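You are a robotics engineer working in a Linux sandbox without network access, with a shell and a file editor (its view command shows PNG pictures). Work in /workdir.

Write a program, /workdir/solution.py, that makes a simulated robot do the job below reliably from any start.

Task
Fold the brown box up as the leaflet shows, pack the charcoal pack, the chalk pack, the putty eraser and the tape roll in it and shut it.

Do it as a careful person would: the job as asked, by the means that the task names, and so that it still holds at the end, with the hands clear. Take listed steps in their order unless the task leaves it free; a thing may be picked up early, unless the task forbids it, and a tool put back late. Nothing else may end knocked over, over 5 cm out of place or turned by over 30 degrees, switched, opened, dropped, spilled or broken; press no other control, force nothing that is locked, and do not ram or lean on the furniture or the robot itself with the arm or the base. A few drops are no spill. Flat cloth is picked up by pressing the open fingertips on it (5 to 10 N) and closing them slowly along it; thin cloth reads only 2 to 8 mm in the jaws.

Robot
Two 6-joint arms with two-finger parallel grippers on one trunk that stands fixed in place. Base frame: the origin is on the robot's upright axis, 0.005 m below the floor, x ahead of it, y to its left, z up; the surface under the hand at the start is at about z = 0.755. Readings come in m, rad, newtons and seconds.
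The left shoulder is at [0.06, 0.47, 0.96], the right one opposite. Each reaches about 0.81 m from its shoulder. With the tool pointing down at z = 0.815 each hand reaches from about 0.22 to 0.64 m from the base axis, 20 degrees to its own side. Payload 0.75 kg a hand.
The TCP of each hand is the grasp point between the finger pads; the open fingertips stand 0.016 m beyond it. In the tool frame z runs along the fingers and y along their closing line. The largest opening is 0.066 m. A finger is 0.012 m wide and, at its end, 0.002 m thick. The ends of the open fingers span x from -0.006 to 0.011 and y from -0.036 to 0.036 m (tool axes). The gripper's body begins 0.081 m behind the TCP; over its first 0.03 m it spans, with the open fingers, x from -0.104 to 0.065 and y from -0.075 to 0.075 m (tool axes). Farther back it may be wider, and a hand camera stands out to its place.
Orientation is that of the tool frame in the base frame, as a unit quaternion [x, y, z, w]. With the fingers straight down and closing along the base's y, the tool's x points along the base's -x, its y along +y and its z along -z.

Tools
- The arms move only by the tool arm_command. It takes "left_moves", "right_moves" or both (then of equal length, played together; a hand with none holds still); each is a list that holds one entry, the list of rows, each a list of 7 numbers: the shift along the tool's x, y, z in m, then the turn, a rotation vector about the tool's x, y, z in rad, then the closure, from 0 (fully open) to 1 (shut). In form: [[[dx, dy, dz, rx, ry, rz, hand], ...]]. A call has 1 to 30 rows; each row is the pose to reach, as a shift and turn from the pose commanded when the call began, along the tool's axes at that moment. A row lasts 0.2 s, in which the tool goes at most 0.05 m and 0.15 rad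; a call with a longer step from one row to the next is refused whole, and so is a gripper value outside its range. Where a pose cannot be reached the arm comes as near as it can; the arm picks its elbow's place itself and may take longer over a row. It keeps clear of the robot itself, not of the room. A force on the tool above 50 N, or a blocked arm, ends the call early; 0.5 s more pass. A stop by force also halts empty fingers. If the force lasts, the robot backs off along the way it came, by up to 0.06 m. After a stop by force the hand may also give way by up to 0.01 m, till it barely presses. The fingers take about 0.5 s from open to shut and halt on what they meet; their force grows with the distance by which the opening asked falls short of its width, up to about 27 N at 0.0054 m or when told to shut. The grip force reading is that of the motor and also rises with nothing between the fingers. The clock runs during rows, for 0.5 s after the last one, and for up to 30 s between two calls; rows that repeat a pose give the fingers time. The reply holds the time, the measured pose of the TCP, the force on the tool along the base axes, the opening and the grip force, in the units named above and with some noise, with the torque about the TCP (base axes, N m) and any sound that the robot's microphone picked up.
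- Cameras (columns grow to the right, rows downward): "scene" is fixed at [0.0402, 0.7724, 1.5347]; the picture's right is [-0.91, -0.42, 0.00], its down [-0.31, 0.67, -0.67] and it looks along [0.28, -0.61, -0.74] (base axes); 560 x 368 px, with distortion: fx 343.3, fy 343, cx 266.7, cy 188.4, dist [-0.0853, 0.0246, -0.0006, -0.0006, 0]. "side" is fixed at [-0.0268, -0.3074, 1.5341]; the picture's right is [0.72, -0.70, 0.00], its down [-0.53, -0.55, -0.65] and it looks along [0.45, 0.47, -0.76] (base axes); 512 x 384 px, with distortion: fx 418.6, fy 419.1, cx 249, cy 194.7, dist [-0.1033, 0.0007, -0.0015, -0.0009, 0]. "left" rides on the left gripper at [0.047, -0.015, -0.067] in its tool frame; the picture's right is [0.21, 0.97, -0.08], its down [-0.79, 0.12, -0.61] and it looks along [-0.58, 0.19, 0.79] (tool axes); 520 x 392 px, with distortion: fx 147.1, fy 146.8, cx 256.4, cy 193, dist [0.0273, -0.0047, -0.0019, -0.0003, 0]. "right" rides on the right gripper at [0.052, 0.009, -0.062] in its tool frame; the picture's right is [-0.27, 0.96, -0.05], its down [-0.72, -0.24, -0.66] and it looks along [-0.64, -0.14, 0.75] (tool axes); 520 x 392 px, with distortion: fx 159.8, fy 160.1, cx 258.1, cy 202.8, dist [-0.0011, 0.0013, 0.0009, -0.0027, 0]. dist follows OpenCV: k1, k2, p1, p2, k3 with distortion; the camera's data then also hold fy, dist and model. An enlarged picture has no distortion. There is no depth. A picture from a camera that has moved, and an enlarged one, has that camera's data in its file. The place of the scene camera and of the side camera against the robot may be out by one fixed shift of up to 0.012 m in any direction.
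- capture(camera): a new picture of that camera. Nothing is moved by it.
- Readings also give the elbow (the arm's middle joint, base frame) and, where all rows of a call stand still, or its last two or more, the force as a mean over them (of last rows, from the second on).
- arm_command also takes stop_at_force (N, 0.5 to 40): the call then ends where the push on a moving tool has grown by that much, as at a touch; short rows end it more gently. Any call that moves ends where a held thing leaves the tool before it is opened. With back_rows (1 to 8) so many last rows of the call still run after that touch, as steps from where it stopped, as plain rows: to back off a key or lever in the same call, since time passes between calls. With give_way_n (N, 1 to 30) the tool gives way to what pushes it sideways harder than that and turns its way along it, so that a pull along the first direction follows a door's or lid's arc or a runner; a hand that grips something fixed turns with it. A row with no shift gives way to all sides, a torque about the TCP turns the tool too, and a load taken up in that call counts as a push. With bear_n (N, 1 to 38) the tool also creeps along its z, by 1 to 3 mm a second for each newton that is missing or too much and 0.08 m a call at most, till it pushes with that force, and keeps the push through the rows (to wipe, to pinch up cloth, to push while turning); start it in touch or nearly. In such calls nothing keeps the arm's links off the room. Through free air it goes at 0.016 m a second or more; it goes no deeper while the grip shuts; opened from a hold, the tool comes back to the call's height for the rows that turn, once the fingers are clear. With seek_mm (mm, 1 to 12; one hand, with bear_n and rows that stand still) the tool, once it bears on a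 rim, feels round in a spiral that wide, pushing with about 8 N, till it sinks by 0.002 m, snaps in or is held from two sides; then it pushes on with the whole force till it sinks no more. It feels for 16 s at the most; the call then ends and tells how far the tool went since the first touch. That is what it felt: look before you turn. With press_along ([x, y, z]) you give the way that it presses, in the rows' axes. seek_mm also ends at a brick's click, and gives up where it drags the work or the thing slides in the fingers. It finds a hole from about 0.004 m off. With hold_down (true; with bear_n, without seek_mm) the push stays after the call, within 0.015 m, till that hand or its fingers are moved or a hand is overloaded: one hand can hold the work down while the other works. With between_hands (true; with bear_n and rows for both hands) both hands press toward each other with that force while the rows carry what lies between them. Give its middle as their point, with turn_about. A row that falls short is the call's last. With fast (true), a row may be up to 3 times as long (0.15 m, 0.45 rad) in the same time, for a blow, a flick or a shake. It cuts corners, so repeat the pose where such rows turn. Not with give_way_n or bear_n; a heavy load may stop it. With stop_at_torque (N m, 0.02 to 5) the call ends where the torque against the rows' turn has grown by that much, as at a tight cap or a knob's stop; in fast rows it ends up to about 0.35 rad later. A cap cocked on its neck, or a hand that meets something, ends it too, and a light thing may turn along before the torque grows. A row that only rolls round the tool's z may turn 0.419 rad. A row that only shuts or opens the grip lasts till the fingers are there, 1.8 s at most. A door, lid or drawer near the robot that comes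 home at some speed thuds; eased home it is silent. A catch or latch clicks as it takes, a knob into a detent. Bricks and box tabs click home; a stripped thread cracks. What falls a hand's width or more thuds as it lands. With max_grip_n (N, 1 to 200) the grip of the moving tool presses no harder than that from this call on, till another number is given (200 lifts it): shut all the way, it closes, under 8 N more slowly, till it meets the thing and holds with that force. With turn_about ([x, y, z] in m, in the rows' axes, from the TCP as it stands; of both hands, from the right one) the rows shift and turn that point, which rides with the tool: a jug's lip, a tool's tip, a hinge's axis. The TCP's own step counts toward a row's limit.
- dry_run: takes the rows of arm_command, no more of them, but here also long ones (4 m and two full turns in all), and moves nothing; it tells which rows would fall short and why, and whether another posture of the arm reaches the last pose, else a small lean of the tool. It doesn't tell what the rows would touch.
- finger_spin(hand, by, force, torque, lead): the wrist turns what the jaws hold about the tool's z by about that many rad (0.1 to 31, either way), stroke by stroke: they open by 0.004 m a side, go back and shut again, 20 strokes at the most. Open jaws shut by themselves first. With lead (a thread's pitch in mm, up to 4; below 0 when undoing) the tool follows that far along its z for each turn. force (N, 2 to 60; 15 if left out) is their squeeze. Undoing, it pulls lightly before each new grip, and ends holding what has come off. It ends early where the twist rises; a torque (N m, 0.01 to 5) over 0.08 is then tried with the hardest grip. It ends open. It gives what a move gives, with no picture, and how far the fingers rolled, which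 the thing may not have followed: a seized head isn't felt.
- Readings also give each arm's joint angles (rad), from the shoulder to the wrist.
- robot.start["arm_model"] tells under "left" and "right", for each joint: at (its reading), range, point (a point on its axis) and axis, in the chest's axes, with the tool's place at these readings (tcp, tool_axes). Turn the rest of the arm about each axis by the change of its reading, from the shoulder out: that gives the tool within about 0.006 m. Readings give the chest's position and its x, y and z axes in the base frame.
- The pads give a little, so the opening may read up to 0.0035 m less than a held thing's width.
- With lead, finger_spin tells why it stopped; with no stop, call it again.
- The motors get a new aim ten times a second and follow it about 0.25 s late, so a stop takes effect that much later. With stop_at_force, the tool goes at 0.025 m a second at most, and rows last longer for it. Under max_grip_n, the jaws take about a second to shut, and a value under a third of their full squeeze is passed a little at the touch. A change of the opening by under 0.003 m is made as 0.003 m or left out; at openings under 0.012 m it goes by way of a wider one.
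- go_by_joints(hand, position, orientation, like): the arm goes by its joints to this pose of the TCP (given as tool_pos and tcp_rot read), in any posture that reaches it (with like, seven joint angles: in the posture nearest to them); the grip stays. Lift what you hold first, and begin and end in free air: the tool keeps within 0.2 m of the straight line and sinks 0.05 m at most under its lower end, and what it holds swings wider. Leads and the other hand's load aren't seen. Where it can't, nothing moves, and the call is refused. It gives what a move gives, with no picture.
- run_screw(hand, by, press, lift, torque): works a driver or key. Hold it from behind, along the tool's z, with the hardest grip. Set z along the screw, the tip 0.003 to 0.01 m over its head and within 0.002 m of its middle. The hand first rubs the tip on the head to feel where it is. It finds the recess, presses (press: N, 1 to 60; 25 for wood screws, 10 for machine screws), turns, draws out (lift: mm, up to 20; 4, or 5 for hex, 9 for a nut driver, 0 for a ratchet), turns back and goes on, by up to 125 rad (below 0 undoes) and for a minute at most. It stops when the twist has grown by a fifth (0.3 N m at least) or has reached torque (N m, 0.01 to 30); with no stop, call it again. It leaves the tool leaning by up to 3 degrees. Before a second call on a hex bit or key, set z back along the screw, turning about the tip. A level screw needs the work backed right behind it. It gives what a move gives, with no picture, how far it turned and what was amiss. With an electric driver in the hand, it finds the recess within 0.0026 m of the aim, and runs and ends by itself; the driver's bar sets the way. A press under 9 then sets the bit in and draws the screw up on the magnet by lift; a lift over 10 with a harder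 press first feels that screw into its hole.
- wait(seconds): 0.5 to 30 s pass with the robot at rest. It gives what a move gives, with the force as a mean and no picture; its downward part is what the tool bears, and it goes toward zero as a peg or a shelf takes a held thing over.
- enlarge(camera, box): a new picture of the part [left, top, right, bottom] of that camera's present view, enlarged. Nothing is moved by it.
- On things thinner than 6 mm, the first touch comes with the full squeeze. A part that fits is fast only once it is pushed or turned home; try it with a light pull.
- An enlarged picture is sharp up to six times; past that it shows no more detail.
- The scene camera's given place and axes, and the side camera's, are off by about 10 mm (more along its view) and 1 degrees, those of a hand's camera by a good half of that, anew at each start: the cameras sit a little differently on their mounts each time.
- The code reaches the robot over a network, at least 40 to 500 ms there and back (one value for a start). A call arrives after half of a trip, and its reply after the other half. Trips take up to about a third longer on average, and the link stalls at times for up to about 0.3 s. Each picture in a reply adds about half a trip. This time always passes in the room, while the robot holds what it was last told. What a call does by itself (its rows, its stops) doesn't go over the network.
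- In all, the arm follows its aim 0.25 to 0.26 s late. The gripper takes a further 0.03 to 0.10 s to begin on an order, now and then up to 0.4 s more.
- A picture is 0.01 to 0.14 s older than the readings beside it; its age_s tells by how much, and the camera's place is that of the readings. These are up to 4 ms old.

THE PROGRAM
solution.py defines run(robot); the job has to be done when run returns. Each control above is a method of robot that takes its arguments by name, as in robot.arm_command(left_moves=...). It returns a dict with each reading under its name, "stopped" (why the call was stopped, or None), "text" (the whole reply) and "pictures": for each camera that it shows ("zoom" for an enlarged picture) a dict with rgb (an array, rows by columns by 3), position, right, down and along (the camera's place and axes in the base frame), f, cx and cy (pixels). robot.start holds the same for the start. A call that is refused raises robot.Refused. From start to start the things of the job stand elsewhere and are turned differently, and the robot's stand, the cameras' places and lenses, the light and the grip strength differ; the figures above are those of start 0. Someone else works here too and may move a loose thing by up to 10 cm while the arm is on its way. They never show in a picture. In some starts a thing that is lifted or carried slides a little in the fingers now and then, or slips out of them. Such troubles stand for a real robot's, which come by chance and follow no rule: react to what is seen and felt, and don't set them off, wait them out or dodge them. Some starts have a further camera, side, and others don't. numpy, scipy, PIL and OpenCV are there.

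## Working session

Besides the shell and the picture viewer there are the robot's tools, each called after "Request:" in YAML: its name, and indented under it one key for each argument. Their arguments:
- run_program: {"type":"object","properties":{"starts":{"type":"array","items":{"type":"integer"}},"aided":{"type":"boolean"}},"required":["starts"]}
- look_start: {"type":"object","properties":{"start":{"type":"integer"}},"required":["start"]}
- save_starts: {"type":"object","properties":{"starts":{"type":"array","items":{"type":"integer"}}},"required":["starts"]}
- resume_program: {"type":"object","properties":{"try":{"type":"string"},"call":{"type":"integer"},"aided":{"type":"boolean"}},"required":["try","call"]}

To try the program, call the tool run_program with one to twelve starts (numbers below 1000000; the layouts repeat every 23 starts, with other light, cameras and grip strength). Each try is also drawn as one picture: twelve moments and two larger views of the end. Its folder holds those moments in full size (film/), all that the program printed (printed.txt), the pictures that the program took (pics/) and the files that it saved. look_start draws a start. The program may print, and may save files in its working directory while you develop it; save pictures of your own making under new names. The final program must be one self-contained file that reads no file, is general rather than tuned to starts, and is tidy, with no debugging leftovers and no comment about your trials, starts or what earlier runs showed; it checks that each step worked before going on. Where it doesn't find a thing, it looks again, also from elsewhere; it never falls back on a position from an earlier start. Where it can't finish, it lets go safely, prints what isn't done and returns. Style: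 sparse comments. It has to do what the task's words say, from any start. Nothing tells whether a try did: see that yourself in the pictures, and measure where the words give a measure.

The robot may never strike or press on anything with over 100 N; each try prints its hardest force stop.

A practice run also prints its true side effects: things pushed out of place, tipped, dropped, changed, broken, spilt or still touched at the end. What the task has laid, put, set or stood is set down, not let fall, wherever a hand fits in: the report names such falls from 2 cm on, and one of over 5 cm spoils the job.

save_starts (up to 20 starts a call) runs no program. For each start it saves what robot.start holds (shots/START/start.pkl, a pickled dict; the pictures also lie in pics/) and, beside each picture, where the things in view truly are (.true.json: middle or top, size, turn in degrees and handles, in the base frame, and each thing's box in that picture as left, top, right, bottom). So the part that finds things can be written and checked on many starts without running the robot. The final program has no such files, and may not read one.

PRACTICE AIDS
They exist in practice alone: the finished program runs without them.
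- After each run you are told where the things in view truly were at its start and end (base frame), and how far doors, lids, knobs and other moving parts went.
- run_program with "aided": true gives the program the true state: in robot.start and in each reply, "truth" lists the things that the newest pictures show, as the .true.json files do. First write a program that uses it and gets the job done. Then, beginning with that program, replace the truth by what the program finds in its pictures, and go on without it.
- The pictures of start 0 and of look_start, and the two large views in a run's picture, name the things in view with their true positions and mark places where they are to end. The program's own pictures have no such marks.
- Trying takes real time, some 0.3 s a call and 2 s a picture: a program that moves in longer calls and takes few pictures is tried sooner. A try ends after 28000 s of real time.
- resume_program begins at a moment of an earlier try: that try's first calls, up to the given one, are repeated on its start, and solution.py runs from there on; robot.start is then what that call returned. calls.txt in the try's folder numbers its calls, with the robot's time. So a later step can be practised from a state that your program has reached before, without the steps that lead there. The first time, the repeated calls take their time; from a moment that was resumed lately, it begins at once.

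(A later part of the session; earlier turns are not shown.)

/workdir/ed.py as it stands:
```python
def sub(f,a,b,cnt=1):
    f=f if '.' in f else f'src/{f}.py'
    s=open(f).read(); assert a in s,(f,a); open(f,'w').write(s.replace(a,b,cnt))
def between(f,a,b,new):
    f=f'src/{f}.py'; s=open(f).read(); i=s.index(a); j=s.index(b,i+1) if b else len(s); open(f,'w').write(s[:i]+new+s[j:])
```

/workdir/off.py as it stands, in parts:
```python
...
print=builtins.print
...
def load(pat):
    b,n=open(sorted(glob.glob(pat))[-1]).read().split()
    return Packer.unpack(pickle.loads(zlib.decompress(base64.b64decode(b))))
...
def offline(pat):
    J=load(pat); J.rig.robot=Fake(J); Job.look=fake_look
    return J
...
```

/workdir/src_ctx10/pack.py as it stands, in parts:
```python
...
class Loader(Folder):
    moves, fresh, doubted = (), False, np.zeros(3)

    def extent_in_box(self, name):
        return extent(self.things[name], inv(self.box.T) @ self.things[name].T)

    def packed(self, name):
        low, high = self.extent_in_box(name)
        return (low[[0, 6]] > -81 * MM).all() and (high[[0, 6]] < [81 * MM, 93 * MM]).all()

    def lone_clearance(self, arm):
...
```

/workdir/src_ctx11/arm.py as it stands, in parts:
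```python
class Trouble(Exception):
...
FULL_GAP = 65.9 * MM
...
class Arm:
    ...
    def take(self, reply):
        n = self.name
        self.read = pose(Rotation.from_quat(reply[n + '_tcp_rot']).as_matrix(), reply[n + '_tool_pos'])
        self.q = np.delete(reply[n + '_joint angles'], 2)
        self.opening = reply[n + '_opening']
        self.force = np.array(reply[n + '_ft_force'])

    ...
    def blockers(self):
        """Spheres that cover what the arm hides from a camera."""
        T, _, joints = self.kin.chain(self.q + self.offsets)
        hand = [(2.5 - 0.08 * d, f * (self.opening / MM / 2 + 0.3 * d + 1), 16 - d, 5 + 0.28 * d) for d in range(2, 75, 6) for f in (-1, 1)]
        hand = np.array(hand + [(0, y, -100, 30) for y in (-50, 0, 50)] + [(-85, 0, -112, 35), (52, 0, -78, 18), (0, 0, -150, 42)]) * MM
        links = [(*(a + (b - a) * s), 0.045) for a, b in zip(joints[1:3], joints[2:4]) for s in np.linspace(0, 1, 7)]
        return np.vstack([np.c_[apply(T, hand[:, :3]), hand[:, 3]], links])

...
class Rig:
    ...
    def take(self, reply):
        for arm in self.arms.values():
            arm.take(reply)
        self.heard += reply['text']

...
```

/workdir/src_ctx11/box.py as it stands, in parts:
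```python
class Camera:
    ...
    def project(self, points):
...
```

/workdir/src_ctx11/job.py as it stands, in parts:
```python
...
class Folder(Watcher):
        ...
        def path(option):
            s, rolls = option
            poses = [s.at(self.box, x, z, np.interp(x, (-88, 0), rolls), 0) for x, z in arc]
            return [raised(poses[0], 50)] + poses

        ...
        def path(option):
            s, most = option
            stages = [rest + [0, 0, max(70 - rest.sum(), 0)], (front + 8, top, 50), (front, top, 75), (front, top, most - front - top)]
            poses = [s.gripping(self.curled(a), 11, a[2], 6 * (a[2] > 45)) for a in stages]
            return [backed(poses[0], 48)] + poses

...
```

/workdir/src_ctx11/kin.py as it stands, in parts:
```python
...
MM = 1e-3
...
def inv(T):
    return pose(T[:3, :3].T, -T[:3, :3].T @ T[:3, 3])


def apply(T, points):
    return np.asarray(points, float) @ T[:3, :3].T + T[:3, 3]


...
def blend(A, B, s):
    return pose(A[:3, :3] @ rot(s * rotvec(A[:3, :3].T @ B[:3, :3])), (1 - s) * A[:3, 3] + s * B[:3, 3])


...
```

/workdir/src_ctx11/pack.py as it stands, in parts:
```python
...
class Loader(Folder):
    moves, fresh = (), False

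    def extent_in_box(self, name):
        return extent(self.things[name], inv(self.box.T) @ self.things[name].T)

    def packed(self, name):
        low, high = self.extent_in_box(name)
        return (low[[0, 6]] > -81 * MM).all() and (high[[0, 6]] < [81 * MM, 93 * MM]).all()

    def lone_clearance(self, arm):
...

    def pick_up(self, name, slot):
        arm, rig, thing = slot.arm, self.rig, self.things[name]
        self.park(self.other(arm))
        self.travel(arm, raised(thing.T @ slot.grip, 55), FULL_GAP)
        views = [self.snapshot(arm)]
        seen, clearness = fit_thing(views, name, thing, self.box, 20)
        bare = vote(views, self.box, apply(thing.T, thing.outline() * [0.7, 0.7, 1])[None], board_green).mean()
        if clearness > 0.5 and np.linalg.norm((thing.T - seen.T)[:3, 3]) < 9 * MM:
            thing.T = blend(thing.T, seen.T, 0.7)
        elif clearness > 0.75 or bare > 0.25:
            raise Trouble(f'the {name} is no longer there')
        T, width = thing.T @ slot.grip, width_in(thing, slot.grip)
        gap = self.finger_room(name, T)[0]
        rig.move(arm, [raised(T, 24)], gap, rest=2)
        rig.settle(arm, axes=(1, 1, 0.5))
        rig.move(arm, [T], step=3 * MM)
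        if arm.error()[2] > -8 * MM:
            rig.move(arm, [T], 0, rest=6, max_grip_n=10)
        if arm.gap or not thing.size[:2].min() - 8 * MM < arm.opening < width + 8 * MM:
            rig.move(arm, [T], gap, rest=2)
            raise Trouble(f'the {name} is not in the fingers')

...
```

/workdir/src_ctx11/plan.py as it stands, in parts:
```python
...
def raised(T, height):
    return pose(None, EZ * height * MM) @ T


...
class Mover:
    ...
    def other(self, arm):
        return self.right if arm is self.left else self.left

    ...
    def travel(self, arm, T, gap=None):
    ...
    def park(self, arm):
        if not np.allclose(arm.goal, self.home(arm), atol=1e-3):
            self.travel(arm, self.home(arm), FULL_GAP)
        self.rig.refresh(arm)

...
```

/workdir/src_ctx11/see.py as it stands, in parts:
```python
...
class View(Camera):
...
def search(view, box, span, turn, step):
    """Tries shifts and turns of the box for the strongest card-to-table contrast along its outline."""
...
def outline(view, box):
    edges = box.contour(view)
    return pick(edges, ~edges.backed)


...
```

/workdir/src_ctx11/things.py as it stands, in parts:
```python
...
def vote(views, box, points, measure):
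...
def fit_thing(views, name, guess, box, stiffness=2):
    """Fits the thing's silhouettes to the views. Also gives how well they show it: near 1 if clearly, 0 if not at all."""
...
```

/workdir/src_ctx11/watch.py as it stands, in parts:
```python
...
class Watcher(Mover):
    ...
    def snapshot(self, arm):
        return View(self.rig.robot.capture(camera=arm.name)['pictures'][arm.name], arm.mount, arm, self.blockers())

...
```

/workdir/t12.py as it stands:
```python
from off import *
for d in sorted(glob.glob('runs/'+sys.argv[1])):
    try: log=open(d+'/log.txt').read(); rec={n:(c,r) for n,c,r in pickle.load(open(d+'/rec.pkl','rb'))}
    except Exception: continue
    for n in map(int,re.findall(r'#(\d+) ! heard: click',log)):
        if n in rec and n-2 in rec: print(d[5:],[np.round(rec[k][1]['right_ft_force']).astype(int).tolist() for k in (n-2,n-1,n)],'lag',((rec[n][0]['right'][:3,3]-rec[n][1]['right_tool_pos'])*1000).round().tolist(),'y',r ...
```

```bash
cd /workdir && cat src/things.py | sed -n 1,149p; sed -n '131,198p' src/dev.py
```

```text
class Thing:
    def __init__(self, T, size, round=False):
        self.T, self.size, self.round = T, np.array(size, float), round

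    def distance(self, points):
        local = np.abs(apply(inv(self.T), points))
        if self.round:
            local = np.c_[np.hypot(local[:, 0], local[:, 1]), 0 * local[:, 1], local[:, 2]]
        return np.linalg.norm(np.maximum(local - self.size / 2, 0), axis=1)

    def outline(self):
        if self.round:
            return np.array([(math.cos(a), math.sin(a), 1) for a in np.arange(24) * 15 * DEG]) * self.size / 2
        return np.array(list(product((-1, 0, 1), (-1, 1), [1]))) * self.size / 2


def grid(low, high, step, z):
    return np.stack(np.meshgrid(np.arange(low[0], high[0], step), np.arange(low[1], high[1], step), [z]), -1)[:, :, 0]


def white_of(view, box):
    """The log colour of the table in this view."""
    points = grid((0.28, -0.4), (0.62, 0.6), 6 * MM, box.T[2, 3])
    log = sample(view.log, view.project(points))[view.sees(points)]
    log = log if len(log) > 50 else view.log.reshape(-1, 3)
    low, high = np.percentile(log.min(1), (75, 95))
    return np.median(log[(log.min(1) >= low) & (log.min(1) <= high)], 0)


def vote(views, box, points, measure):
    total, weight = np.zeros((2,) + points.shape[:2])
    for view in views:
        seen = view.sees(points)
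        total += seen * measure(*np.moveaxis(sample(view.log, view.project(points)) - white_of(view, box), 2, 0))
        weight += seen
    return (total / np.maximum(weight, 1)).astype(np.float32)


def board_green(r, g, b):
    return (g - r > 0.13) & (g - b > 0) & (g < -0.3)


def find_board(views, box):
    centre = box.T[:3, 3]
    points = grid((0.15, centre[1] - 0.56), (0.76, centre[1] - 0.1), 3 * MM, centre[2] + 6 * MM)
    green = vote(views, box, points, board_green) > 0.45
    green = ndimage.binary_opening(green, iterations=2)
    labels, count = ndimage.label(ndimage.binary_dilation(green, iterations=10))
    if count == 0:
        return None
    green &= labels == 1 + np.argmax(ndimage.sum(green, labels, range(1, count + 1)))
    middle, size, angle = cv2.minAreaRect(points[green][:, :2].astype(np.float32))
    return Thing(pose(rot(EZ * angle * DEG), [*middle, centre[2] + 2.5 * MM]), np.r_[np.add(size, 3 * MM), 8 * MM])


def find_table_edge(views, box):
    """The table's near edge as x = a + b * y."""
    centre, step = box.T[:3, 3], 4 * MM
    best = (0.0, (centre[0] - 0.12, 0.0))
    for slope in np.arange(-0.3, 0.301, 0.02):
        points = grid((0.14, centre[1] - 0.3), (centre[0] - 0.09, centre[1] + 0.36), step, centre[2] - HALF_CARD)[::3]
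        points[..., 0] += slope * (points[..., 1] - centre[1])
        blue = vote(views, box, points, lambda r, g, b: np.maximum(b - 2 * np.abs(r - b), -0.9))
        rise = np.clip(blue[:, 3:] - blue[:, :-3], -0.1, 0.3).mean(0)
        score = rise * (1 + 0.03 * np.arange(len(rise)))
        if score.max() > best[0]:
            best = score.max(), (0.14 + (score.argmax() + 1.5) * step - slope * centre[1], slope)
    return best[1]


# Usual size in mm, and the margins by which a log colour suits the thing.
KINDS = {
    'charcoal pack': ((105, 34, 18), lambda r, g, b: (-4.2 - 10 * g, 2.5 - 25 * np.abs(r - g + 0.02), 2.2 - 25 * np.abs(g - b + 0.02))),
    'chalk pack': ((85, 40, 18), lambda r, g, b: (12 * (r - g) - 3.2, 20 * (g - b) + 0.6)),
    'putty eraser': ((44, 34, 18), lambda r, g, b: (16 * (b - g) - 2.1, 10 * (b - r) - 2)),
    'tape roll': ((52, 52, 18), lambda r, g, b: (25 * (g - b) - 2.7, 20 * (g - b) - 40 * (r - g), 25 * (r - g) + 1.5, 10 * g + 6.5)),
}


def likeness(view, points, name, box, step):
    """Up to 1 where the view shows the thing's colour at the points, print included, down to -1 where not, 0 where hidden."""
    r, g, b = np.moveaxis(sample(view.log, view.project(points)) - white_of(view, box), 2, 0)
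    like = np.clip(np.min(KINDS[name][1](r, g, b), 0), -1, 1).astype(np.float32)
    seen = view.sees(points)
    seen[seen] = box.crossings(view.T[:3, 3], points[seen], box.frames()).min(0) > 1
    span = 1 + 2 * round(3.5 * MM / step)
    return seen * cv2.morphologyEx(like * seen, cv2.MORPH_CLOSE, cv2.getStructuringElement(cv2.MORPH_ELLIPSE, (span, span)))


def silhouette(thing, eye, points):
    """Which points of a millimetre grid, level with the thing's top, show its colour to the eye. A roll's sides are dull."""
    def filled(corners):
        hull = cv2.convexHull(np.round((corners - points[0, 0])[:, :2] / MM * 16).astype(np.int32))
        return cv2.fillConvexPoly(np.zeros(points.shape[:2], np.uint8), hull, 1, shift=4)

    top = apply(thing.T, thing.outline())
    if thing.round:
        return filled(top) - filled(apply(thing.T, 0.4 * thing.outline()))
    height = eye[2] - top[0, 2]
    return filled(np.vstack([top, eye + (top - EZ * thing.size[2] - eye) * height / (height + thing.size[2])]))


def fit_thing(views, name, guess, box, stiffness=2):
    """Fits the thing's silhouettes to the views. Also gives how well they show it: near 1 if clearly, 0 if not at all."""
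    middle, maps = guess.T[:3, 3], []
    points = grid(middle - 0.09, middle + 0.09, MM, middle[2] + guess.size[2] / 2)
    for view in views:
        eye, like = view.T[:3, 3], likeness(view, points, name, box, MM)
        if unit(eye - middle)[2] > 0.45 and np.mean(like[silhouette(guess, eye, points) > 0] != 0) > 0.6:
            maps.append((eye, like * unit(eye - middle)[2] ** 2))

    def shape(x, blur=0 if guess.round else 2.5):
        size = guess.size + np.array([x[3] - blur, x[3 if guess.round else 4] - blur, 0]) * MM
        return Thing(guess.T @ small(np.r_[x[:2] * MM, 0, 0, 0, x[2] * 2 * DEG]), size, guess.round)

    def score(x):
        return np.mean([np.sum(like * silhouette(shape(x), eye, points)) for eye, like in maps]) - stiffness / 4 * x[3:] @ x[3:]

    def contrast(eye, like):
        inner = silhouette(shape(x), eye, points)
        ring = cv2.dilate(inner, np.ones((17, 17))) - cv2.dilate(inner, np.ones((5, 5)))
        return np.sum(inner * like > 0) / max(np.sum(inner * like != 0), 1) - np.mean(like[ring > 0] > 0)

    if not maps:
        return guess, 0.0
    x, ways = np.zeros(5), np.vstack([np.eye(5), [(1, 0, 0, 2, 0), (1, 0, 0, -2, 0), (0, 1, 0, 0, 2), (0, 1, 0, 0, -2)]])
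    for step, way in product((4, 4, 4, 2, 2, 1, 1, 0.5), ways):
        x = max((x + k * step * way for k in (0, -1, 1)), key=score)
    return shape(x, 0), np.median([contrast(*m) for m in maps]) - 0.03 * max(np.abs(x[3:]).max() - 9, 0)


def spot_thing(views, name, box, points, step, allowed):
    """The likeliest places and turns of the thing among the allowed grid points."""
    likes = np.array([likeness(v, points, name, box, step) for v in views])
    share = (np.maximum(likes, 0).sum(0) / np.maximum((likes != 0).sum(0), 1.3)).astype(np.float32)
    patch = grid([-22 * step] * 2, [22.5 * step] * 2, step, 0)
    things = [Thing(pose(rot(EZ * yaw * DEG)), np.array(KINDS[name][0]) * MM, name == 'tape roll') for yaw in range(0, 180, 12)]
    scores = []
    for thing in things:
        distance = thing.distance(patch.reshape(-1, 3)).reshape(patch.shape[:2])
        inner, ring = distance == 0, (distance > 4 * MM) & (distance < 13 * MM)
        scores.append(cv2.filter2D(share, -1, inner / inner.sum() - ring / ring.sum()) * allowed)
    scores = np.array(scores)
    while scores.max() > 0.25:
        k, i, j = np.unravel_index(scores.argmax(), scores.shape)
        yield Thing(pose(things[k].T[:3, :3], points[i, j]), things[k].size, things[k].round)
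        scores[:, np.linalg.norm(points - points[i, j], axis=2) < 0.04] = 0
def dev_survey(J):
    spy = J.rig.robot; views = real_survey(J); J.frame = getattr(J, 'frame', pose())
    print(f"#{spy.n} SURVEY", (J.box.T[:3,3]*1000).round(), 'off', ((J.box.T[:3,3]-spy.box().T[:3,3])*1000).round() if spy.th else '', 'agree', round(agreement(views, J.box), 2), 'edge', np.round(J.edge,2).tolist(), 'board', (J.board.T[:2,3]*1000).round(), (J.board.size*1000).round())
    dump_views(J, views, 'survey.pkl', box=J.box)
    return views
def dev_look(J, creases, *a, **k):
    spy = J.rig.robot; guess = J.box.bent({n: x[0] for n, x in creases.items()}); spy.ang = {}
    views = real_look(J, creases, *a, **k); est = J.box
    if not spy.th:
        print(f"#{spy.n} LOOK {(est.T[:2,3]*1000).round().astype(int).tolist()} {rotvec(est.T[:3,:3])[2]/DEG:.0f} a{agreement(views, est):.2f} " + fmt({n: est.angles[n] for n in creases}))
        dump_views(J, views, f'look{spy.n:04d}.pkl', guess=guess, creases=creases, true=None)
        return views
    if not hasattr(J, 'framed'): J.frame = est.T @ inv(spy.box().T); J.framed = 1
    true = Box(J.frame @ spy.box().T, guess.angles | spy.ang); true.T[2, 3] = est.T[2, 3]
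    dump_views(J, views, f'look{spy.n:04d}.pkl', guess=guess, creases=creases, true=true)
    D = inv(true.T) @ est.T
    print(f"#{spy.n} LOOK {(true.T[:2,3]*1000).round().astype(int).tolist()} {spy.th['brown box']['yaw']:.0f} d{(D[:2,3]*1000).round().astype(int).tolist()} a{agreement(views, est):.2f} ".replace(', ', ',')
          + ' '.join(f'{abbr(n)}={true.angles[n]:.0f}({est.angles[n]-true.angles[n]:+.0f})' for n in NAMES if n in creases or abs(true.angles[n] - est.angles[n]) > 4))
    if USE_TRUTH:
        J.box = Box(est.T if np.linalg.norm(D[:2, 3]) < 0.004 else true.T, true.angles)
    return views
Job.look, Job.survey = dev_look, dev_survey
def traced(J):
    play = Rig.play
    def f(s, tracks, **k):
        import sys
        fr = sys._getframe(1)
        while fr.f_code.co_name in ('move', 'swing', 'nudge', 'settle', 'pause', 'follow'): fr = fr.f_back
        try: play(s, tracks, **k)
        finally:
            if fr.f_code.co_name not in QUIET:
                for a in tracks: brief(J, a, f"{fr.f_code.co_name}:{fr.f_lineno-fr.f_code.co_firstlineno} {a.name[0]} e{(J.box.T[:3,:3].T@a.error()[:3]*1000).round().astype(int).tolist()} g{s.robot.last[a.name+'_grip_force']:.0f}", 0)
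    Rig.play = f
QUIET = {'travel', 'approach', 'rise'}
def rewind(J, rec, n):
    """set the arms' state to that after call n of an earlier try"""
    _, cmds, reply = [r for r in rec if r[0] == n][0]
    for a in J.rig.arms.values():
        a.take(reply); a.command = cmds[a.name]; a.aim = a.q + a.offsets; a.trim = np.zeros(6); a.gap = a.opening
    J.rig.robot.n = n
def closeup(J, cam, P, half, tag):
    spy = J.rig.robot
    c = J.fixed[cam] if cam in J.fixed else J.snapshot(J.rig.arms[cam])
    x, y = c.project(P); h = half / np.linalg.norm(P - c.T[:3, 3]) * c.focal[0]; H, W = c.rgb.shape[:2]
    if cam not in J.fixed: Image.fromarray(c.rgb).save(f's{spy.n:03d}_{tag}_{cam}.png')
    try: p = spy.enlarge(camera=cam, box=[max(0, int(x - h)), max(0, int(y - h * .7)), min(W, int(x + h)), min(H, int(y + h * .7))])['pictures']['zoom']
    except spy.Refused: return
    Image.fromarray(p['rgb']).save(f's{spy.n:03d}_{tag}_{cam}.png')
def chain(J):
    a = J.rig.robot.ang; b = Box(pose(), dict(a))
    p = b.point('inner', 50, -195) * 1000
    return f"({a['front']},{a['top']},{a['inner']}) tab x{p[1]+96.5:.2f} z{p[2]:.2f}"
real_find = Job.find_things
def dev_find(J, views):
    real_find(J, views); spy = J.rig.robot; out = []
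    if not isinstance(spy, Spy): return
    frame = getattr(J, 'frame', None)
    if frame is None: frame = J.frame = J.box.T @ inv(spy.box().T) if spy.th else pose()
    for k in ITEMS:
        if k not in J.things: out.append(k[:4] + ' MISSING'); continue
        x = J.things[k]; s = f"{k[:4]} {(x.T[:2,3]*1000).round().astype(int).tolist()}"
        if k in spy.th:
            t = spy.th[k]; D = inv(frame @ pose(rot(EZ * t['yaw'] * DEG), t['centre'])) @ x.T
            s += f" d{np.linalg.norm(D[:2,3])*1000:.0f} z{D[2,3]*1000:.0f} {0 if x.round else wrap(rotvec(D[:3,:3])[2],math.pi)/DEG:.0f}°" + (f" TILT{t['tilt']}" if t['tilt'] > 3 else '')
        out.append(s)
    print(f'#{spy.n} THINGS', ' | '.join(out).replace(', ', ','))
    dump_views(J, views, f'things{spy.n:04d}.pkl', box=J.box, edge=J.edge)
Job.find_things = dev_find
```

```bash
cd /workdir && grep -B2 'no longer' runs/081_start46/log.txt | head -8 | cut -c1-250; grep -B1 'no longer' runs/081_start6[124]/log.txt | head -12 | cut -c1-250; ls runs/081_start46 | tr '\n' ' '
```

```text
#588 THINGS char [337,-116] d5 z0 1° | chal [417,-102] d1 z0 0° | putt [494,-81] d2 z0 0° | tape [350,113] d2 z0 0°
CHECKPOINT 16 call 588
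#590 TROUBLE 17 the charcoal pack is no longer there @ pack:1926 transfer:1900 pick_up:1886
--
#670 LOOK [389,110] -2 d[1,1] a0.80 top=79(+6) inner=100(-5)
#676 THINGS char [336,-115] d4 z0 1° | chal [419,77] d1 z1 0° | putt [346,54] d1 z1 1° | tape [351,114] d2 z0 0°
#678 TROUBLE 18 the charcoal pack is no longer there @ pack:1926 transfer:1900 pick_up:1886
--
runs/081_start61/log.txt-CHECKPOINT 17 call 703
runs/081_start61/log.txt:#705 TROUBLE 18 the chalk pack is no longer there @ pack:1926 transfer:1900 pick_up:1886
--
runs/081_start62/log.txt-CHECKPOINT 18 call 687
runs/081_start62/log.txt:#689 TROUBLE 19 the chalk pack is no longer there @ pack:1926 transfer:1900 pick_up:1886
--
runs/081_start64/log.txt-#644 THINGS char [609,-206] d4 z0 -1° | chal [513,-200] d1 z0 1° | putt [451,-171] d1 z1 1° | tape [377,-204] d2 z-1 0°
runs/081_start64/log.txt:#646 TROUBLE 16 the charcoal pack is no longer there @ pack:1926 transfer:1900 pick_up:1886
--
runs/081_start64/log.txt-CHECKPOINT 18 call 755
runs/081_start64/log.txt:#757 TROUBLE 19 the charcoal pack is no longer there @ pack:1926 transfer:1900 pick_up:1886
--
calls.txt ck_00.txt ck_01.txt ck_02.txt ck_03.txt ck_04.txt ck_05.txt ck_06.txt ck_07.txt ck_08.txt ck_09.txt ck_10.txt ck_11.txt ck_12.txt ck_13.txt ck_14.txt ck_15.txt ck_16.txt ck_17.txt ck_18.txt ck_end.txt film film.png log.txt look0098.pkl look0117.pkl look0133.pkl look0149.pkl look0166.pkl look0185.pkl look0201.pkl look0219.pkl look0236.pkl look0260.pkl look0287.pkl look0316.pkl look0332.pkl look0387.pkl look0412.pkl look0439.pkl look0458.pkl look0481.pkl look0506.pkl look0522.pkl look0537.pkl look0551.pkl look0557.pkl look0582.pkl look0601.pkl look0607.pkl look0638.pkl look0670.pkl look0689.pkl look0695.pkl look0722.pkl look0741.pkl look0747.pkl look0766.pkl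 look0772.pkl look0791.pkl look0797.pkl look0816.pkl look0822.pkl look0841.pkl look0847.pkl pics printed.txt rec.pkl solution.py survey.pkl things0044.pkl things0563.pkl things0588.pkl things0613.pkl things0644.pkl things0676.pkl things0701.pkl things0728.pkl things0753.pkl things0778.pkl things0803.pkl things0828.pkl things0853.pkl 
```

```bash
cd /workdir && sed -n '1,68p;88,196p' src/watch.py; ls runs/081_start46/pics | grep -E '^0?(590|678)'; sed -n '589,592p' runs/081_start46/calls.txt | cut -c1-150
```

```text
WORK_PLACE = np.array([0.45, 0.18, 0.753])
FRONT_STATION = (0.405, 0.235)
LID_STATION = (0.40, 0.11)
PACK_STATION = (0.39, 0.01)
FREE_DEPTH = 0.37
HAND_CAMERA = np.array([50, 0, -65]) * MM


class Stance:
    """Hand poses across a crease: x into the parent panel, z up from it (mm), roll toward the parent (degrees)."""

    def __init__(self, name, along, flip, tilt):
        self.name, self.along, self.flip, self.tilt = name, along, flip, tilt

    def at(self, box, x, z, roll, gap, finger=1):
        R = rot(EY * roll * DEG) @ rot(EX * self.tilt * DEG) @ np.c_[self.flip * EY, self.flip * EX, -EZ]
        tip = TIP + (EY * finger * self.flip * gap / 2 - EX * 8.5 * np.sign(self.tilt * self.flip)) * MM
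        return box.crease(self.name, self.along) @ pose(R, np.array([x, 0, z]) * MM - R @ tip)

    def gripping(self, box, radius, angle, lag=3):
        return self.at(box, -radius * math.cos(angle * DEG), radius * math.sin(angle * DEG), angle + lag - 90, 0)


def stances(name, places, tilts=(0, 10, -10, 20, -20, 30, -30)):
    return [(abs(along - places[0]) / 300 + abs(tilt) / 60, Stance(name, along, flip, tilt)) for along in places for flip in (1, -1) for tilt in tilts]


def endwise(box, name, along, end, radius, angle, flip):
    """Hand pose that holds a panel by one end, the fingers lying along the crease."""
    R = rot(EY * angle * DEG)
    y, z = flip * R[:, 2], -end * EY
    tool = np.c_[np.cross(y, z), y, z]
    return box.crease(name, along) @ pose(tool, -R[:, 0] * radius * MM - tool @ TIP)


class Watcher(Mover):
    """Keeps track of the box and the things."""

    def __init__(self, robot):
        super().__init__(robot)
        self.fixed = {n: View(p, np.zeros(6)) for n, p in robot.start['pictures'].items() if n in ('scene', 'side')}
        self.box, self.edge, self.wish = Box(pose(None, WORK_PLACE)), None, FRONT_STATION

    def at(self, u, v, w=0):
        return apply(self.box.T, np.array([u, v, w]) * MM)

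    def way(self, u, v, w=0):
        return self.box.T[:3, :3] @ [u, v, w]

    def blockers(self):
        return np.vstack([self.left.blockers(), self.right.blockers()])

    def snapshot(self, arm):
        return View(self.rig.robot.capture(camera=arm.name)['pictures'][arm.name], arm.mount, arm, self.blockers())

    def overviews(self, centre, radius):
        views = []
        for name, cam in self.fixed.items():
            size = np.array(cam.rgb.shape[1::-1])
            middle = np.clip(cam.project(centre), 20, size - 20)
            half = radius / np.linalg.norm(centre - cam.T[:3, 3]) * cam.focal * [1, 0.8]
            window = np.r_[np.maximum(middle - half, 0), np.minimum(middle + half, size)].astype(int).tolist()
            views.append(View(self.rig.robot.enlarge(camera=name, box=window)['pictures']['zoom'], cam.mount, None, self.blockers()))
        return views

    def view_from(self, arm, target, bearing, distance=0.22, slant=25):
    def find_box(self):
        """Looks for the box all over the table."""
        guess = self.box = Box(pose(None, [*WORK_PLACE[:2], self.box.T[2, 3]]), self.box.angles)
        self.park(self.right)
        for bearing, shift in ((180, 0), (120, 0.12), (200, -0.12)):
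            views = [self.view_from(self.left, WORK_PLACE + (0.06 + shift) * EY, bearing, 0.42, 15)] + self.overviews(WORK_PLACE, 0.55)
            scores, boxes = zip(*[search(v, guess, (0.17, 0.28), 60 * DEG, 14 * MM) for v in views])
            if max(scores) > 0.55:
                self.box = boxes[0 if scores[0] > 0.55 else np.argmax(scores)]
                return views
        raise Trouble('the box is not to be seen')

    def survey(self):
        """Calibrates cameras and arms on the flat blank, and finds what else is on the table."""
        for errors in [cam.mount for cam in self.fixed.values()] + [x for arm in (self.left, self.right) for x in (arm.mount, arm.offsets)]:
            errors[:] = 0
        views = self.find_box()
        for arm, stations in ((self.left, ((0, 150, 100, 25), (-90, 120, 170, 40), (80, 130, -130, 10), (90, -110, 140, 35), (-90, -110, 60, 15),
                                           (-100, 100, -100, 30), (0, -130, 100, -15), (0, 280, -150, 30))),
                              (self.right, ((-40, -140, -100, 45), (-90, -110, -170, 35), (0, -290, -60, 20), (40, -290, -150, 25), (-60, -290, 150, 10)))):
            views += [self.view_from(arm, self.at(u, v), bearing, 0.22, slant) for u, v, bearing, slant in stations]
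            self.park(arm)
        views += [self.snapshot(self.right)] + self.overviews(self.at(0, 0), 0.4)
        self.box = calibrate(views, self.box)
        if np.mean([agreement([v], self.box) > 0.35 for v in views]) < 0.8:
            raise Trouble('the pictures of the box do not agree')
        self.edge = find_table_edge(views, self.box)
        self.far_limit = max(self.far_limit, self.edge[0] + 0.2 * self.edge[1] + FREE_DEPTH)
        self.board = find_board(views, self.box)
        close = self.board_views(((-70, 0, -90), (70, 0, -110)))
        self.board = find_board(close + views[-6:], self.box)
        self.find_things(close + views[-3:])
        touches = []
        for arm, spots in ((self.right, ((-75, -150), (30, -150), (-75, -40))), (self.left, ((-75, -120), (75, -120), (75, 120), (-75, 120)))):
            for u, v in spots:
                options = [(abs(turn) / 900, self.leaning(arm, self.at(u, v, 1.5), turn)) for turn in (0, 90, -90)]
                for T in self.ranked(arm, options, lambda T: [T, raised(T, 50)], 0):
                    touches.append(self.touch(arm, T))
                    break
            self.park(arm)
        touched = self.box = calibrate(views, self.box, touches)
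        self.look({})
        if np.linalg.norm((self.box.T - touched.T)[:3, 3]) > 25 * MM:
            raise Trouble('the box has moved')
        return views

    def look(self, creases, panels=None):
        """Measures the box's place and these creases (name: one or several likely angles, and by how much they may be out)."""
        expected = {name: np.mean(angles) for name, (angles, _) in creases.items()}
        for bearings, enough in (((215, 125), 0.66), ((170, 80, 250), 0.6), ((215, 125), 0.5)):
            guess = self.box = self.box.bent(expected)
            target = np.mean([guess.point(k, *PANELS[k][3].mean(0) / MM) for k in panels or creases or ['base']], 0)
            views = [self.view_from(self.left, target, bearing) for bearing in bearings] + self.overviews(self.at(0, 50, 30), 0.28)
            self.box = track(views, guess, creases)
            share = agreement(views, self.box)
            if share > enough and np.linalg.norm((self.box.T - guess.T)[:3, 3]) < 0.05:
                return views
            if share < 0.5:
                self.find_box()
        raise Trouble('the box does not look as it should')

    def confirm(self, name, least, creases, panels=None):
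        self.look(creases, panels)
        if self.box.angles[name] < least:
            raise Trouble('a fold springs back too far')

    def resting(self, thing):
        """Puts the thing at the height of what lies under it."""
        centre = thing.T[:3, 3]
        centre[2] = self.table + 4 * MM
        if self.board_distance([centre]) == 0:
            centre[2] += 4 * MM
        elif panel_at(apply(inv(self.box.T), centre)[:2]) != 0:
            centre[2] -= 3 * MM
        centre[2] += thing.size[2] / 2 - 0.5 * MM
        return thing

    def find_things(self, views):
        step = 3 * MM
        points = grid((0.18, -0.42), (0.78, max(self.box.T[1, 3], 0.1) + 0.2), step, self.table + 24 * MM)
        flat = points.reshape(-1, 3)
        near = np.linalg.norm(flat - self.box.T[:3, 3], axis=1) < 0.24
        near |= self.board.distance(flat) < 0.13 if self.board else True
        allowed = (near & (flat[:, 0] > self.edge[0] + self.edge[1] * flat[:, 1])).reshape(points.shape[:2])
        self.things = {}
        for name in KINDS:
            for guess in islice(spot_thing(views, name, self.box, points, step, allowed), 3):
                thing, clearness = fit_thing(views, name, self.resting(guess), self.box)
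                if clearness > 0.6:
                    self.things[name] = thing
                    break

    def board_views(self, stations):
        middle = self.board.T[:3, 3] if self.board else self.at(0, -250)
        views = [self.view_from(self.right, middle + np.array([x, y, 0]) * MM, bearing, 0.27, 20) for x, y, bearing in stations]
        self.park(self.right)
        return views

    def look_for_things(self):
        self.park(self.right)
        views = self.look({})
        self.park(self.left)
        for stations in (((-70, 0, -90), (70, 0, -110)), ((-130, -70, -140), (130, -70, -150), (-130, 90, -60), (130, 90, -110))):
            views += self.board_views(stations)
            self.find_things(views)
            if len(self.things) == len(KINDS):
                return views
        raise Trouble('not to be seen: ' + ', '.join(KINDS.keys() - self.things.keys()))

590_left.json
590_left.png
589 1390.0 s arm_command
590 1390.1 s capture
591 1391.2 s arm_command
592 1392.5 s arm_command
```

```bash
cd /workdir && cat > t15.py <<'E'
# t15.py RUN ck call name: replay the presence check
exec(open('off.py').read())
def picture(d,n,cam):
    p=json.load(open(f'{d}/pics/{n:03d}_{cam}.json')); p['rgb']=np.array(Image.open(f'{d}/pics/{n:03d}_{cam}.png').convert('RGB')); return p
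ims=[]
for run,ck,n,name in (('081_start46','16',590,'charcoal pack'),('081_start64','18',757,'charcoal pack'),('081_start61','17',705,'chalk pack'),('081_start62','18',689,'chalk pack')):
    d='runs/'+run; J=offline(f'{d}/ck_{ck}.txt'); rec={k:(c,r) for k,c,r in pickle.load(open(d+'/rec.pkl','rb'))}
    cam=glob.glob(f'{d}/pics/{n}_*.png')[0].split('_')[-1][:-4]; arm=J.rig.arms[cam]
    for a in J.rig.arms.values(): a.take(rec[n-1][1])
    v=View(picture(d,n,cam),arm.mount,arm,J.blockers()); thing=J.things[name]
    seen,c=fit_thing([v],name,thing,J.box,20)
    bare=vote([v],J.box,apply(thing.T,thing.outline()*[0.7,0.7,1])[None],board_green).mean()
    print(run,cam,'clear',round(c,2),'bare',bare,'shift',((inv(thing.T)@seen.T)[:2,3]*1000).round(1),(thing.size*1000).round(),(seen.size*1000).round(),'eye',((inv(thing.T)@v.T)[:3,3]*1000).round())
    im=cv2.resize(v.rgb,None,fx=2,fy=2)
    for t,col in ((thing,(255,255,0)),(seen,(255,0,255))):
        P=v.project(apply(t.T,t.outline()[[0,1,5,4]])); cv2.polylines(im,[np.int32(P*2)],True,col,1)
    c0=np.int32(v.project(thing.T[:3,3])*2); x0=int(np.clip(c0[0]-280,0,1040-560)); y0=int(np.clip(c0[1]-200,0,784-400)); ims.append(im[y0:y0+400,x0:x0+560])
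Image.fromarray(np.vstack([np.hstack(ims[:2]),np.hstack(ims[2:])])).save('v/m.png')
E
OMP_NUM_THREADS=1 python3 t15.py
```

```text
081_start46 left clear 0.0 bare 0.0 shift [0. 0.] [114.  36.  18.] [114.  36.  18.] eye [ 299. -108.  203.]Traceback (most recent call last):
  File "/workdir/t15.py", line 8, in <module>
    cam=glob.glob(f'{d}/pics/{n}_*.png')[0].split('_')[-1][:-4]; arm=J.rig.arms[cam]
        ~~~~~~~~~~~~~~~~~~~~~~~~~~~~~~~~^^^
IndexError: list index out of range
```

View /workdir/v/m.png

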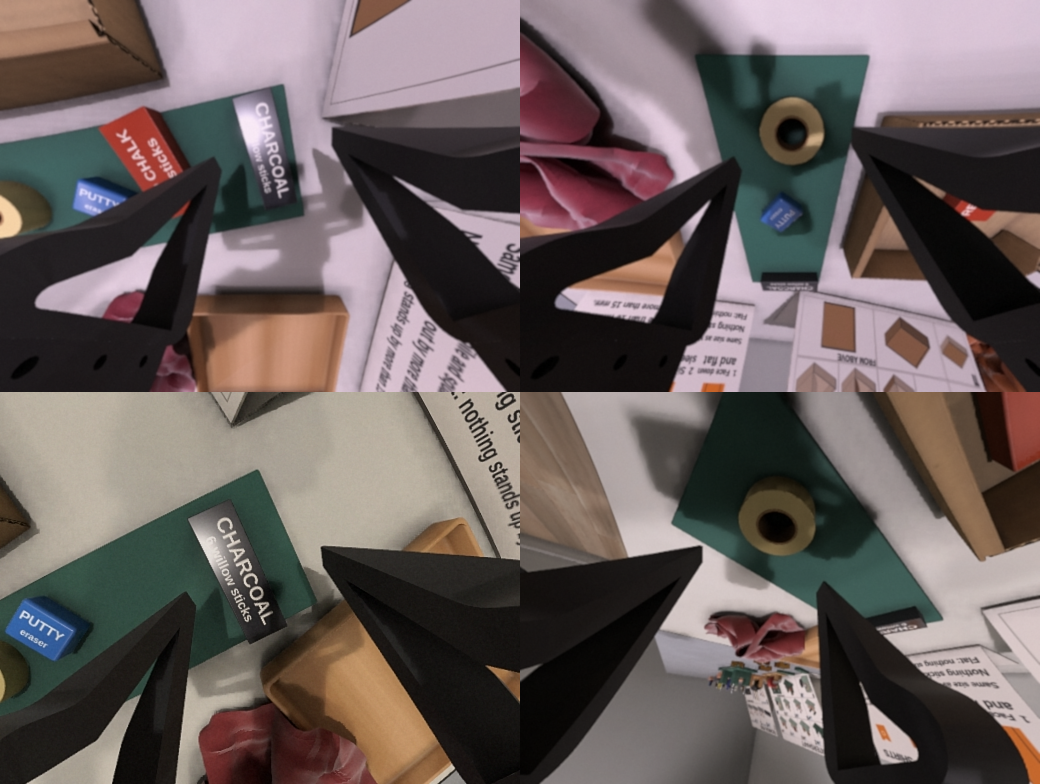

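```bash
cd /workdir && ls runs/081_start46/pics | grep png | awk -F_ '$1>575 && $1<625' | tr '\n' ' '; echo; ls runs/081_start64/pics | grep png | awk -F_ '$1>745 && $1<800' | tr '\n' ' '; echo; awk '$1>575 && $1<615 && $4!="arm_command"' runs/081_start46/calls.txt | tr '\n' ';'; ls runs/081_start46/pics | tail -2; tail -1 runs/081_start46/calls.txt; ls runs/081_start46/pics | grep -c png; grep -cE 'capture|enlarge' runs/081_start46/calls.txt
```

```text
576_left.png 577_zoom.png 578_zoom.png 590_left.png 592_left.png 593_zoom.png 594_zoom.png 604_left.png 607_left.png 608_zoom.png 609_zoom.png 611_left.png 613_left.png 614_zoom.png 615_zoom.png 618_right.png 620_right.png 623_right.png 
749_left.png 751_left.png 752_zoom.png 753_zoom.png 756_right.png 758_right.png 761_right.png 780_left.png 782_left.png 783_zoom.png 784_zoom.png 788_right.png 790_right.png 793_right.png 
578 1364.0 s capture;580 1368.5 s capture;581 1368.8 s enlarge;582 1369.0 s enlarge;585 1377.0 s capture;587 1379.7 s capture;590 1390.1 s capture;597 1406.2 s capture;599 1410.7 s capture;600 1411.0 s enlarge;601 1411.2 s enlarge;603 1416.3 s capture;605 1420.9 s capture;606 1421.1 s enlarge;607 1421.4 s enlarge;610 1429.2 s capture;612 1432.0 s capture;921_left.json
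921_left.png
855 1966.3 s capture
225
221
```

```bash
cd /workdir && cat >> off.py <<'E'
def picture(d,n):
    calls=[int(l.split()[0]) for l in open(d+'/calls.txt') if re.search('capture|enlarge',l)]
    pics=sorted((f for f in glob.glob(d+'/pics/*.png') if not os.path.basename(f).startswith('000_')),key=lambda f:int(os.path.basename(f).split('_')[0]))
    f=pics[calls.index(n)]; p=json.load(open(f[:-3]+'json')); p['rgb']=np.array(Image.open(f).convert('RGB')); return p,f.split('_')[-1][:-4]
E
python3 - <<'E'
s=open('/workdir/t15.py').read()
a=s.index('def picture'); b=s.index('ims=[]')
s=s[:a]+s[b:]
s=s.replace("cam=glob.glob(f'{d}/pics/{n}_*.png')[0].split('_')[-1][:-4];","p,cam=picture(d,n);").replace("picture(d,n,cam)","p")
open('/workdir/t15.py','w').write(s)
E
OMP_NUM_THREADS=1 python3 t15.py
```

```text
081_start46 left clear 0.97 bare 0.0 shift [11.5  0.5] [114.  36.  18.] [114.  34.  18.] eye [ 74.  19. 103.]
081_start64 right clear 0.8 bare 0.0 shift [-24.   1.] [104.  29.  18.] [104.  32.  18.] eye [ 33. -12. 147.]
081_start61 right clear 0.0 bare 1.0 shift [-12.  -8.] [81. 36. 18.] [78. 28. 18.] eye [ 16. -16. 138.]
081_start62 right clear 0.0 bare 0.8333333 shift [-14.5   1. ] [84. 38. 18.] [80. 32. 18.] eye [-62.   7. 125.]
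```

View /workdir/v/m.png

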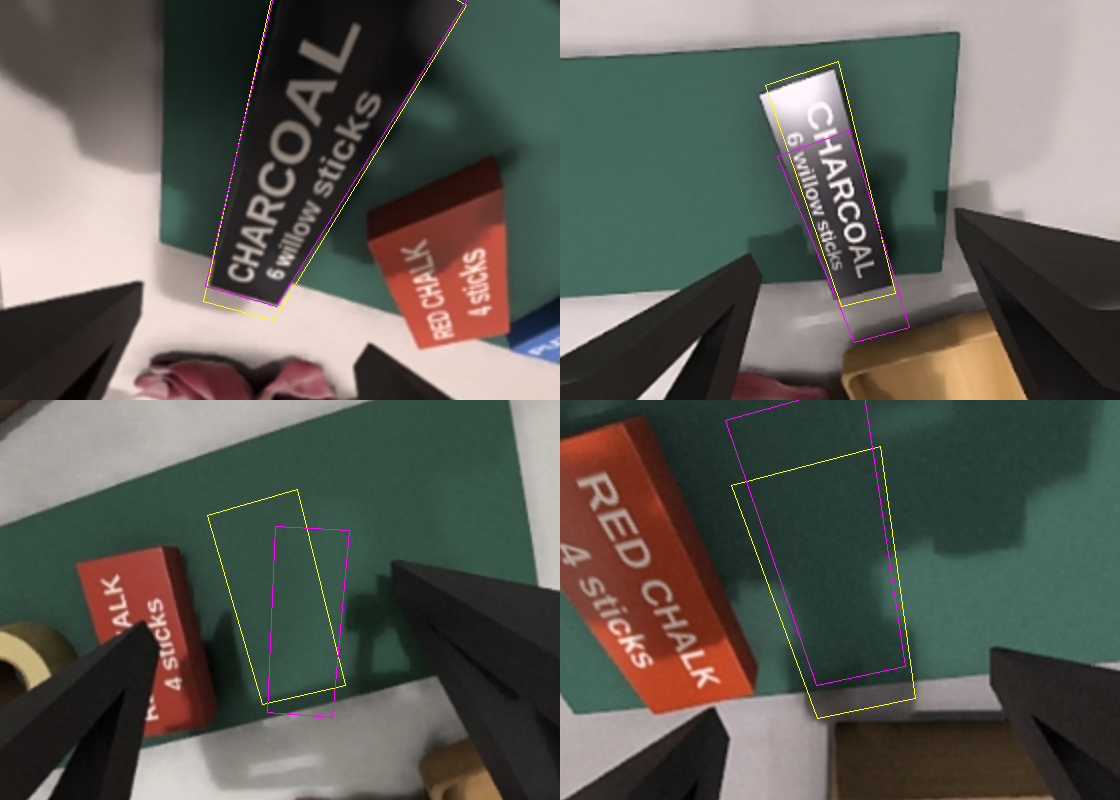

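```bash
cd /workdir && cat > /tmp/e.py <<'E'
from ed import *
sub('pack','''    moves, fresh = (), False
''','''    moves, fresh, doubted = (), False, np.zeros(3)
''')
between('pack','''    def pick_up(self''','''        T, width = thing.T @ slot.grip''','''    def check_place(self, name, arm):
        """A last look from the hand. Glare can mislead it, so a place that was doubted and then measured again is trusted."""
        views, thing = [self.snapshot(arm)], self.things[name]
        seen, clearness = fit_thing(views, name, thing, self.box, 20)
        bare = vote(views, self.box, apply(thing.T, thing.outline() * [0.7, 0.7, 1])[None], board_green).mean()
        if clearness > 0.5 and np.linalg.norm((thing.T - seen.T)[:3, 3]) < 9 * MM:
            thing.T = blend(thing.T, seen.T, 0.7)
        elif (clearness > 0.75 or bare > 0.25) and np.linalg.norm(thing.T[:3, 3] - self.doubted) > 9 * MM:
            self.doubted = thing.T[:3, 3]
            raise Trouble(f'the {name} is no longer there')

    def pick_up(self, name, slot):
        arm, rig, thing = slot.arm, self.rig, self.things[name]
        self.park(self.other(arm))
        self.travel(arm, raised(thing.T @ slot.grip, 55), FULL_GAP)
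        self.check_place(name, arm)
''')
E
PYTHONPATH=. python3 /tmp/e.py; sed -n '/CHECKPOINT 05/,/#560/p' runs/081_start60/log.txt | cut -c1-200 | head -30; python3 t12.py '081*'; cat r2.py
```

```text
CHECKPOINT 05 call 362
#376 LOOK [392,285] 2 d[0,1] a0.82 front=47(-2) top=9(+2) inner=61(-0) s-=81(-5)
CHECKPOINT 06 call 376
#391 LOOK [405,235] 0 d[0,1] a0.90 
  #404 ! stopped in row 16 (right hand): the held thing left the tool; the commanded pose is now the measured one
  #405 ! stopped in row 1 (right hand): the held thing left the tool; the commanded pose is now the measured one
  #429 ! heard: click, click
#444 LOOK [405,230] 1 d[0,0] a0.89 front=89(+0) top=81(+3) inner=98(-3)
CHECKPOINT 07 call 444
#468 LOOK [403,227] 1 d[-1,1] a0.94 be-=87(+0)
CHECKPOINT 08 call 468
#493 LOOK [403,225] 1 d[-1,1] a0.94 be+=86(+1)
CHECKPOINT 09 call 493
#526 TROUBLE 10 the box is not to be seen @ raise_back:1672 confirm:1236 dev_look:2234
#547 LOOK [376,303] -24 d[1,2] a0.62 front=50(+39) top=43(+42) inner=71(+24) back=36(+2) s-=83(+6) fe-=85(+4) s+=82(+6)
#551 TROUBLE 10 a wall of the box is not in the fingers @ raise_back:1665 grasp:1458
  #552 ! stopped in row 1 (left hand): the held thing left the tool; the commanded pose is now the measured one
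#END GAVE UP the box does not look as it should
CHECKPOINT end call 697
081_start46 [[7, 3, 21], [7, 6, 26], [7, 4, 33]] lag [-25.0, -24.0, -79.0] y 140 grip 14.0 0.009
081_start60 [[-6, -10, 14], [12, 11, 16], [15, 16, 21]] lag [-20.0, -10.0, -48.0] y 138 grip 7.0 0.0099
081_start61 [[-2, -10, 15], [5, 6, 18], [11, 14, 22]] lag [-20.0, -17.0, -56.0] y 130 grip 7.0 0.009
081_start62 [[-5, -14, 18], [8, 5, 18], [9, 10, 23]] lag [-17.0, -15.0, -51.0] y 150 grip 5.6 0.009
081_start62 [[-9, -10, 8], [6, 9, 11], [6, 8, 10]] lag [-1.0, -9.0, -14.0] y 26 grip 0.1 0.03
081_start64 [[10, 9, 18], [6, 3, 25], [10, 7, 32]] lag [-22.0, -22.0, -70.0] y 154 grip 6.4 0.0098
081_start65 [[-3, -8, 14], [6, 4, 19], [12, 14, 21]] lag [-19.0, -16.0, -53.0] y 143 grip 7.3 0.0099
# r2.py run first last [ck]
from off import *
d=glob.glob(f'runs/{sys.argv[1]}')[0]; a,b=int(sys.argv[2]),int(sys.argv[3])
J=load(d+f'/ck_{sys.argv[4] if len(sys.argv)>4 else "end"}.txt'); B=inv(J.box.T); last={}
for n,cmd,r in pickle.load(open(d+'/rec.pkl','rb')):
    if not a-1<=n<=b: continue
    o=[]
    for arm in J.rig.arms.values():
        arm.take(r); c=cmd[arm.name]
        if n>=a and (arm.name not in last or np.abs(last[arm.name]-arm.read).max()>3e-4 or np.abs(last[arm.name+'c']-c).max()>1e-6 or abs(last[arm.name+'o']-arm.opening)>1e-3):
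            o.append(f"{arm.name[0]} {(apply(B@arm.tool,TIP)*1000).round(1).tolist()} lag{(B[:3,:3]@(c-arm.read)[:3,3]*1000).round().astype(int).tolist()} F{(B[:3,:3]@arm.force).round().astype(int).tolist()} o{arm.opening*1000:.1f} g{r[arm.name+'_grip_force']:.0f}".replace(', ',','))
        last[arm.name]=arm.read; last[arm.name+'c']=c; last[arm.name+'o']=arm.opening
    if n>=a: print(n,' '.join(o))
```

```bash
cd /workdir; grep -n "def check_place" src/pack.py; python3 r2.py 081_start60 495 510 09; awk '$1>494 && $1<516' runs/081_start60/calls.txt | cut -c1-40 | tr '\n' ';'; python3 - <<'E'
import pickle,re
for n,c,r in pickle.load(open('/workdir/runs/081_start60/rec.pkl','rb')):
    if 495<n<515 and re.search('heard|sound|stopped',r.get('text','')): print(n,r['text'][:200])
E
grep -h 'heard' runs/081_start62/log.txt; grep -E 'CHECKPOINT (1[5-9]|20)' runs/081_start62/log.txt | tr '\n' ' '; ls runs/081_start60/film
```

```text
129:    def check_place(self, name, arm):
495 l [0.5,-92.1,54.6] lag[0,-2,2] F[4,-3,6] o30.0 g0
496 l [0.2,-94.3,53.5] lag[3,-5,7] F[-11,11,4] o30.0 g0
497 l [-0.1,-92.3,53.7] lag[5,-3,21] F[15,-16,-4] o30.0 g0
498 l [0.8,-91.6,16.7] lag[1,0,2] F[4,-4,6] o30.0 g0
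499 l [0.1,-90.4,14.4] lag[1,-1,4] F[-2,2,3] o8.5 g20
500 l [-7.6,-136.7,15.9] lag[2,-6,7] F[-14,17,3] o8.5 g21
501 l [-17.3,24.7,193.4] lag[-1,1,0] F[4,-1,7] o8.9 g33
502 l [-20.0,59.6,194.4] lag[1,1,2] F[-10,-1,7] o8.5 g33
504 l [-8.3,-132.5,54.6] lag[2,-4,5] F[-13,11,1] o8.3 g33
505 l [-7.7,-138.3,19.2] lag[2,-4,7] F[-14,17,2] o8.3 g33
506 l [-7.6,-138.5,14.5] lag[-1,-1,2] F[2,-2,7] o8.3 g33
507 l [-8.2,-137.9,13.8] lag[3,-5,15] F[-7,7,0] o30.2 g1
508 l [-8.6,-138.7,73.4] lag[5,-6,29] F[-2,3,-9] o30.5 g1
509 l [-38.4,-3.5,140.0] lag[2,1,12] F[11,-14,0] o66.0 g0
495 1177.7 s arm_command;496 1179.0 s arm_command;497 1180.2 s arm_command;498 1183.7 s arm_command;499 1186.5 s arm_command;500 1188.5 s arm_command;501 1195.4 s arm_command;502 1197.1 s arm_command;503 1207.9 s wait;504 1214.9 s arm_command;505 1216.5 s arm_command;506 1218.1 s arm_command;507 1219.6 s arm_command;508 1221.8 s arm_command;509 1224.8 s arm_command;510 1225.2 s capture;511 1230.0 s arm_command;512 1230.3 s capture;513 1230.7 s enlarge;514 1231.2 s enlarge;515 1236.7 s arm_command;  #401 ! heard: click, click
  #494 ! heard: click, click
CHECKPOINT 15 call 579 CHECKPOINT 16 call 630 CHECKPOINT 17 call 661 CHECKPOINT 18 call 687 CHECKPOINT 19 call 739 CHECKPOINT 20 call 803 00_0s.png
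01_55s.png
02_99s.png
03_159s.png
04_248s.png
05_352s.png
06_548s.png
07_726s.png
08_901s.png
09_1111s.png
10_1302s.png
11_1584s.png
```

```bash
cd /workdir && cat > t16.py <<'E'
# t16.py RUN call... : montage of the pictures taken at these calls
exec(open('off.py').read())
d=glob.glob('runs/'+sys.argv[1])[0]; ims=[cv2.resize(picture(d,int(n))[0]['rgb'],(520,392)) for n in sys.argv[2:]]
if len(ims)%2: ims.append(0*ims[0])
Image.fromarray(np.vstack([np.hstack(ims[i:i+2]) for i in range(0,len(ims),2)])).save('v/m.png')
E
awk '$1>484 && $1<495' runs/081_start60/calls.txt | cut -c1-40 | tr '\n' ';'; python3 t16.py 081_start60 493 510 512 513; grep -A3 -B4 '#494' runs/081_start62/log.txt | cut -c1-150
```

```text
485 1155.1 s arm_command;486 1157.3 s arm_command;487 1162.1 s arm_command;488 1165.0 s arm_command;489 1165.3 s capture;490 1170.1 s arm_command;491 1170.4 s capture;492 1170.9 s enlarge;493 1171.4 s enlarge;494 1176.3 s arm_command;#466 LOOK [391,239] 1 d[1,0] a0.93 be+=86(+1)
CHECKPOINT 09 call 466
#485 LOOK [399,111] 0 d[0,1] a0.83 top=71(+13) inner=108(-13) back=32(+1) lid=-1(-1)
CHECKPOINT 10 call 485
  #494 ! heard: click, click
#509 LOOK [398,109] 0 d[0,1] a0.85 back=30(+0) w-=59(+1)
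CHECKPOINT 11 call 509
#531 LOOK [398,108] 0 d[0,0] a0.87 back=30(+1) w+=62(-0)
```

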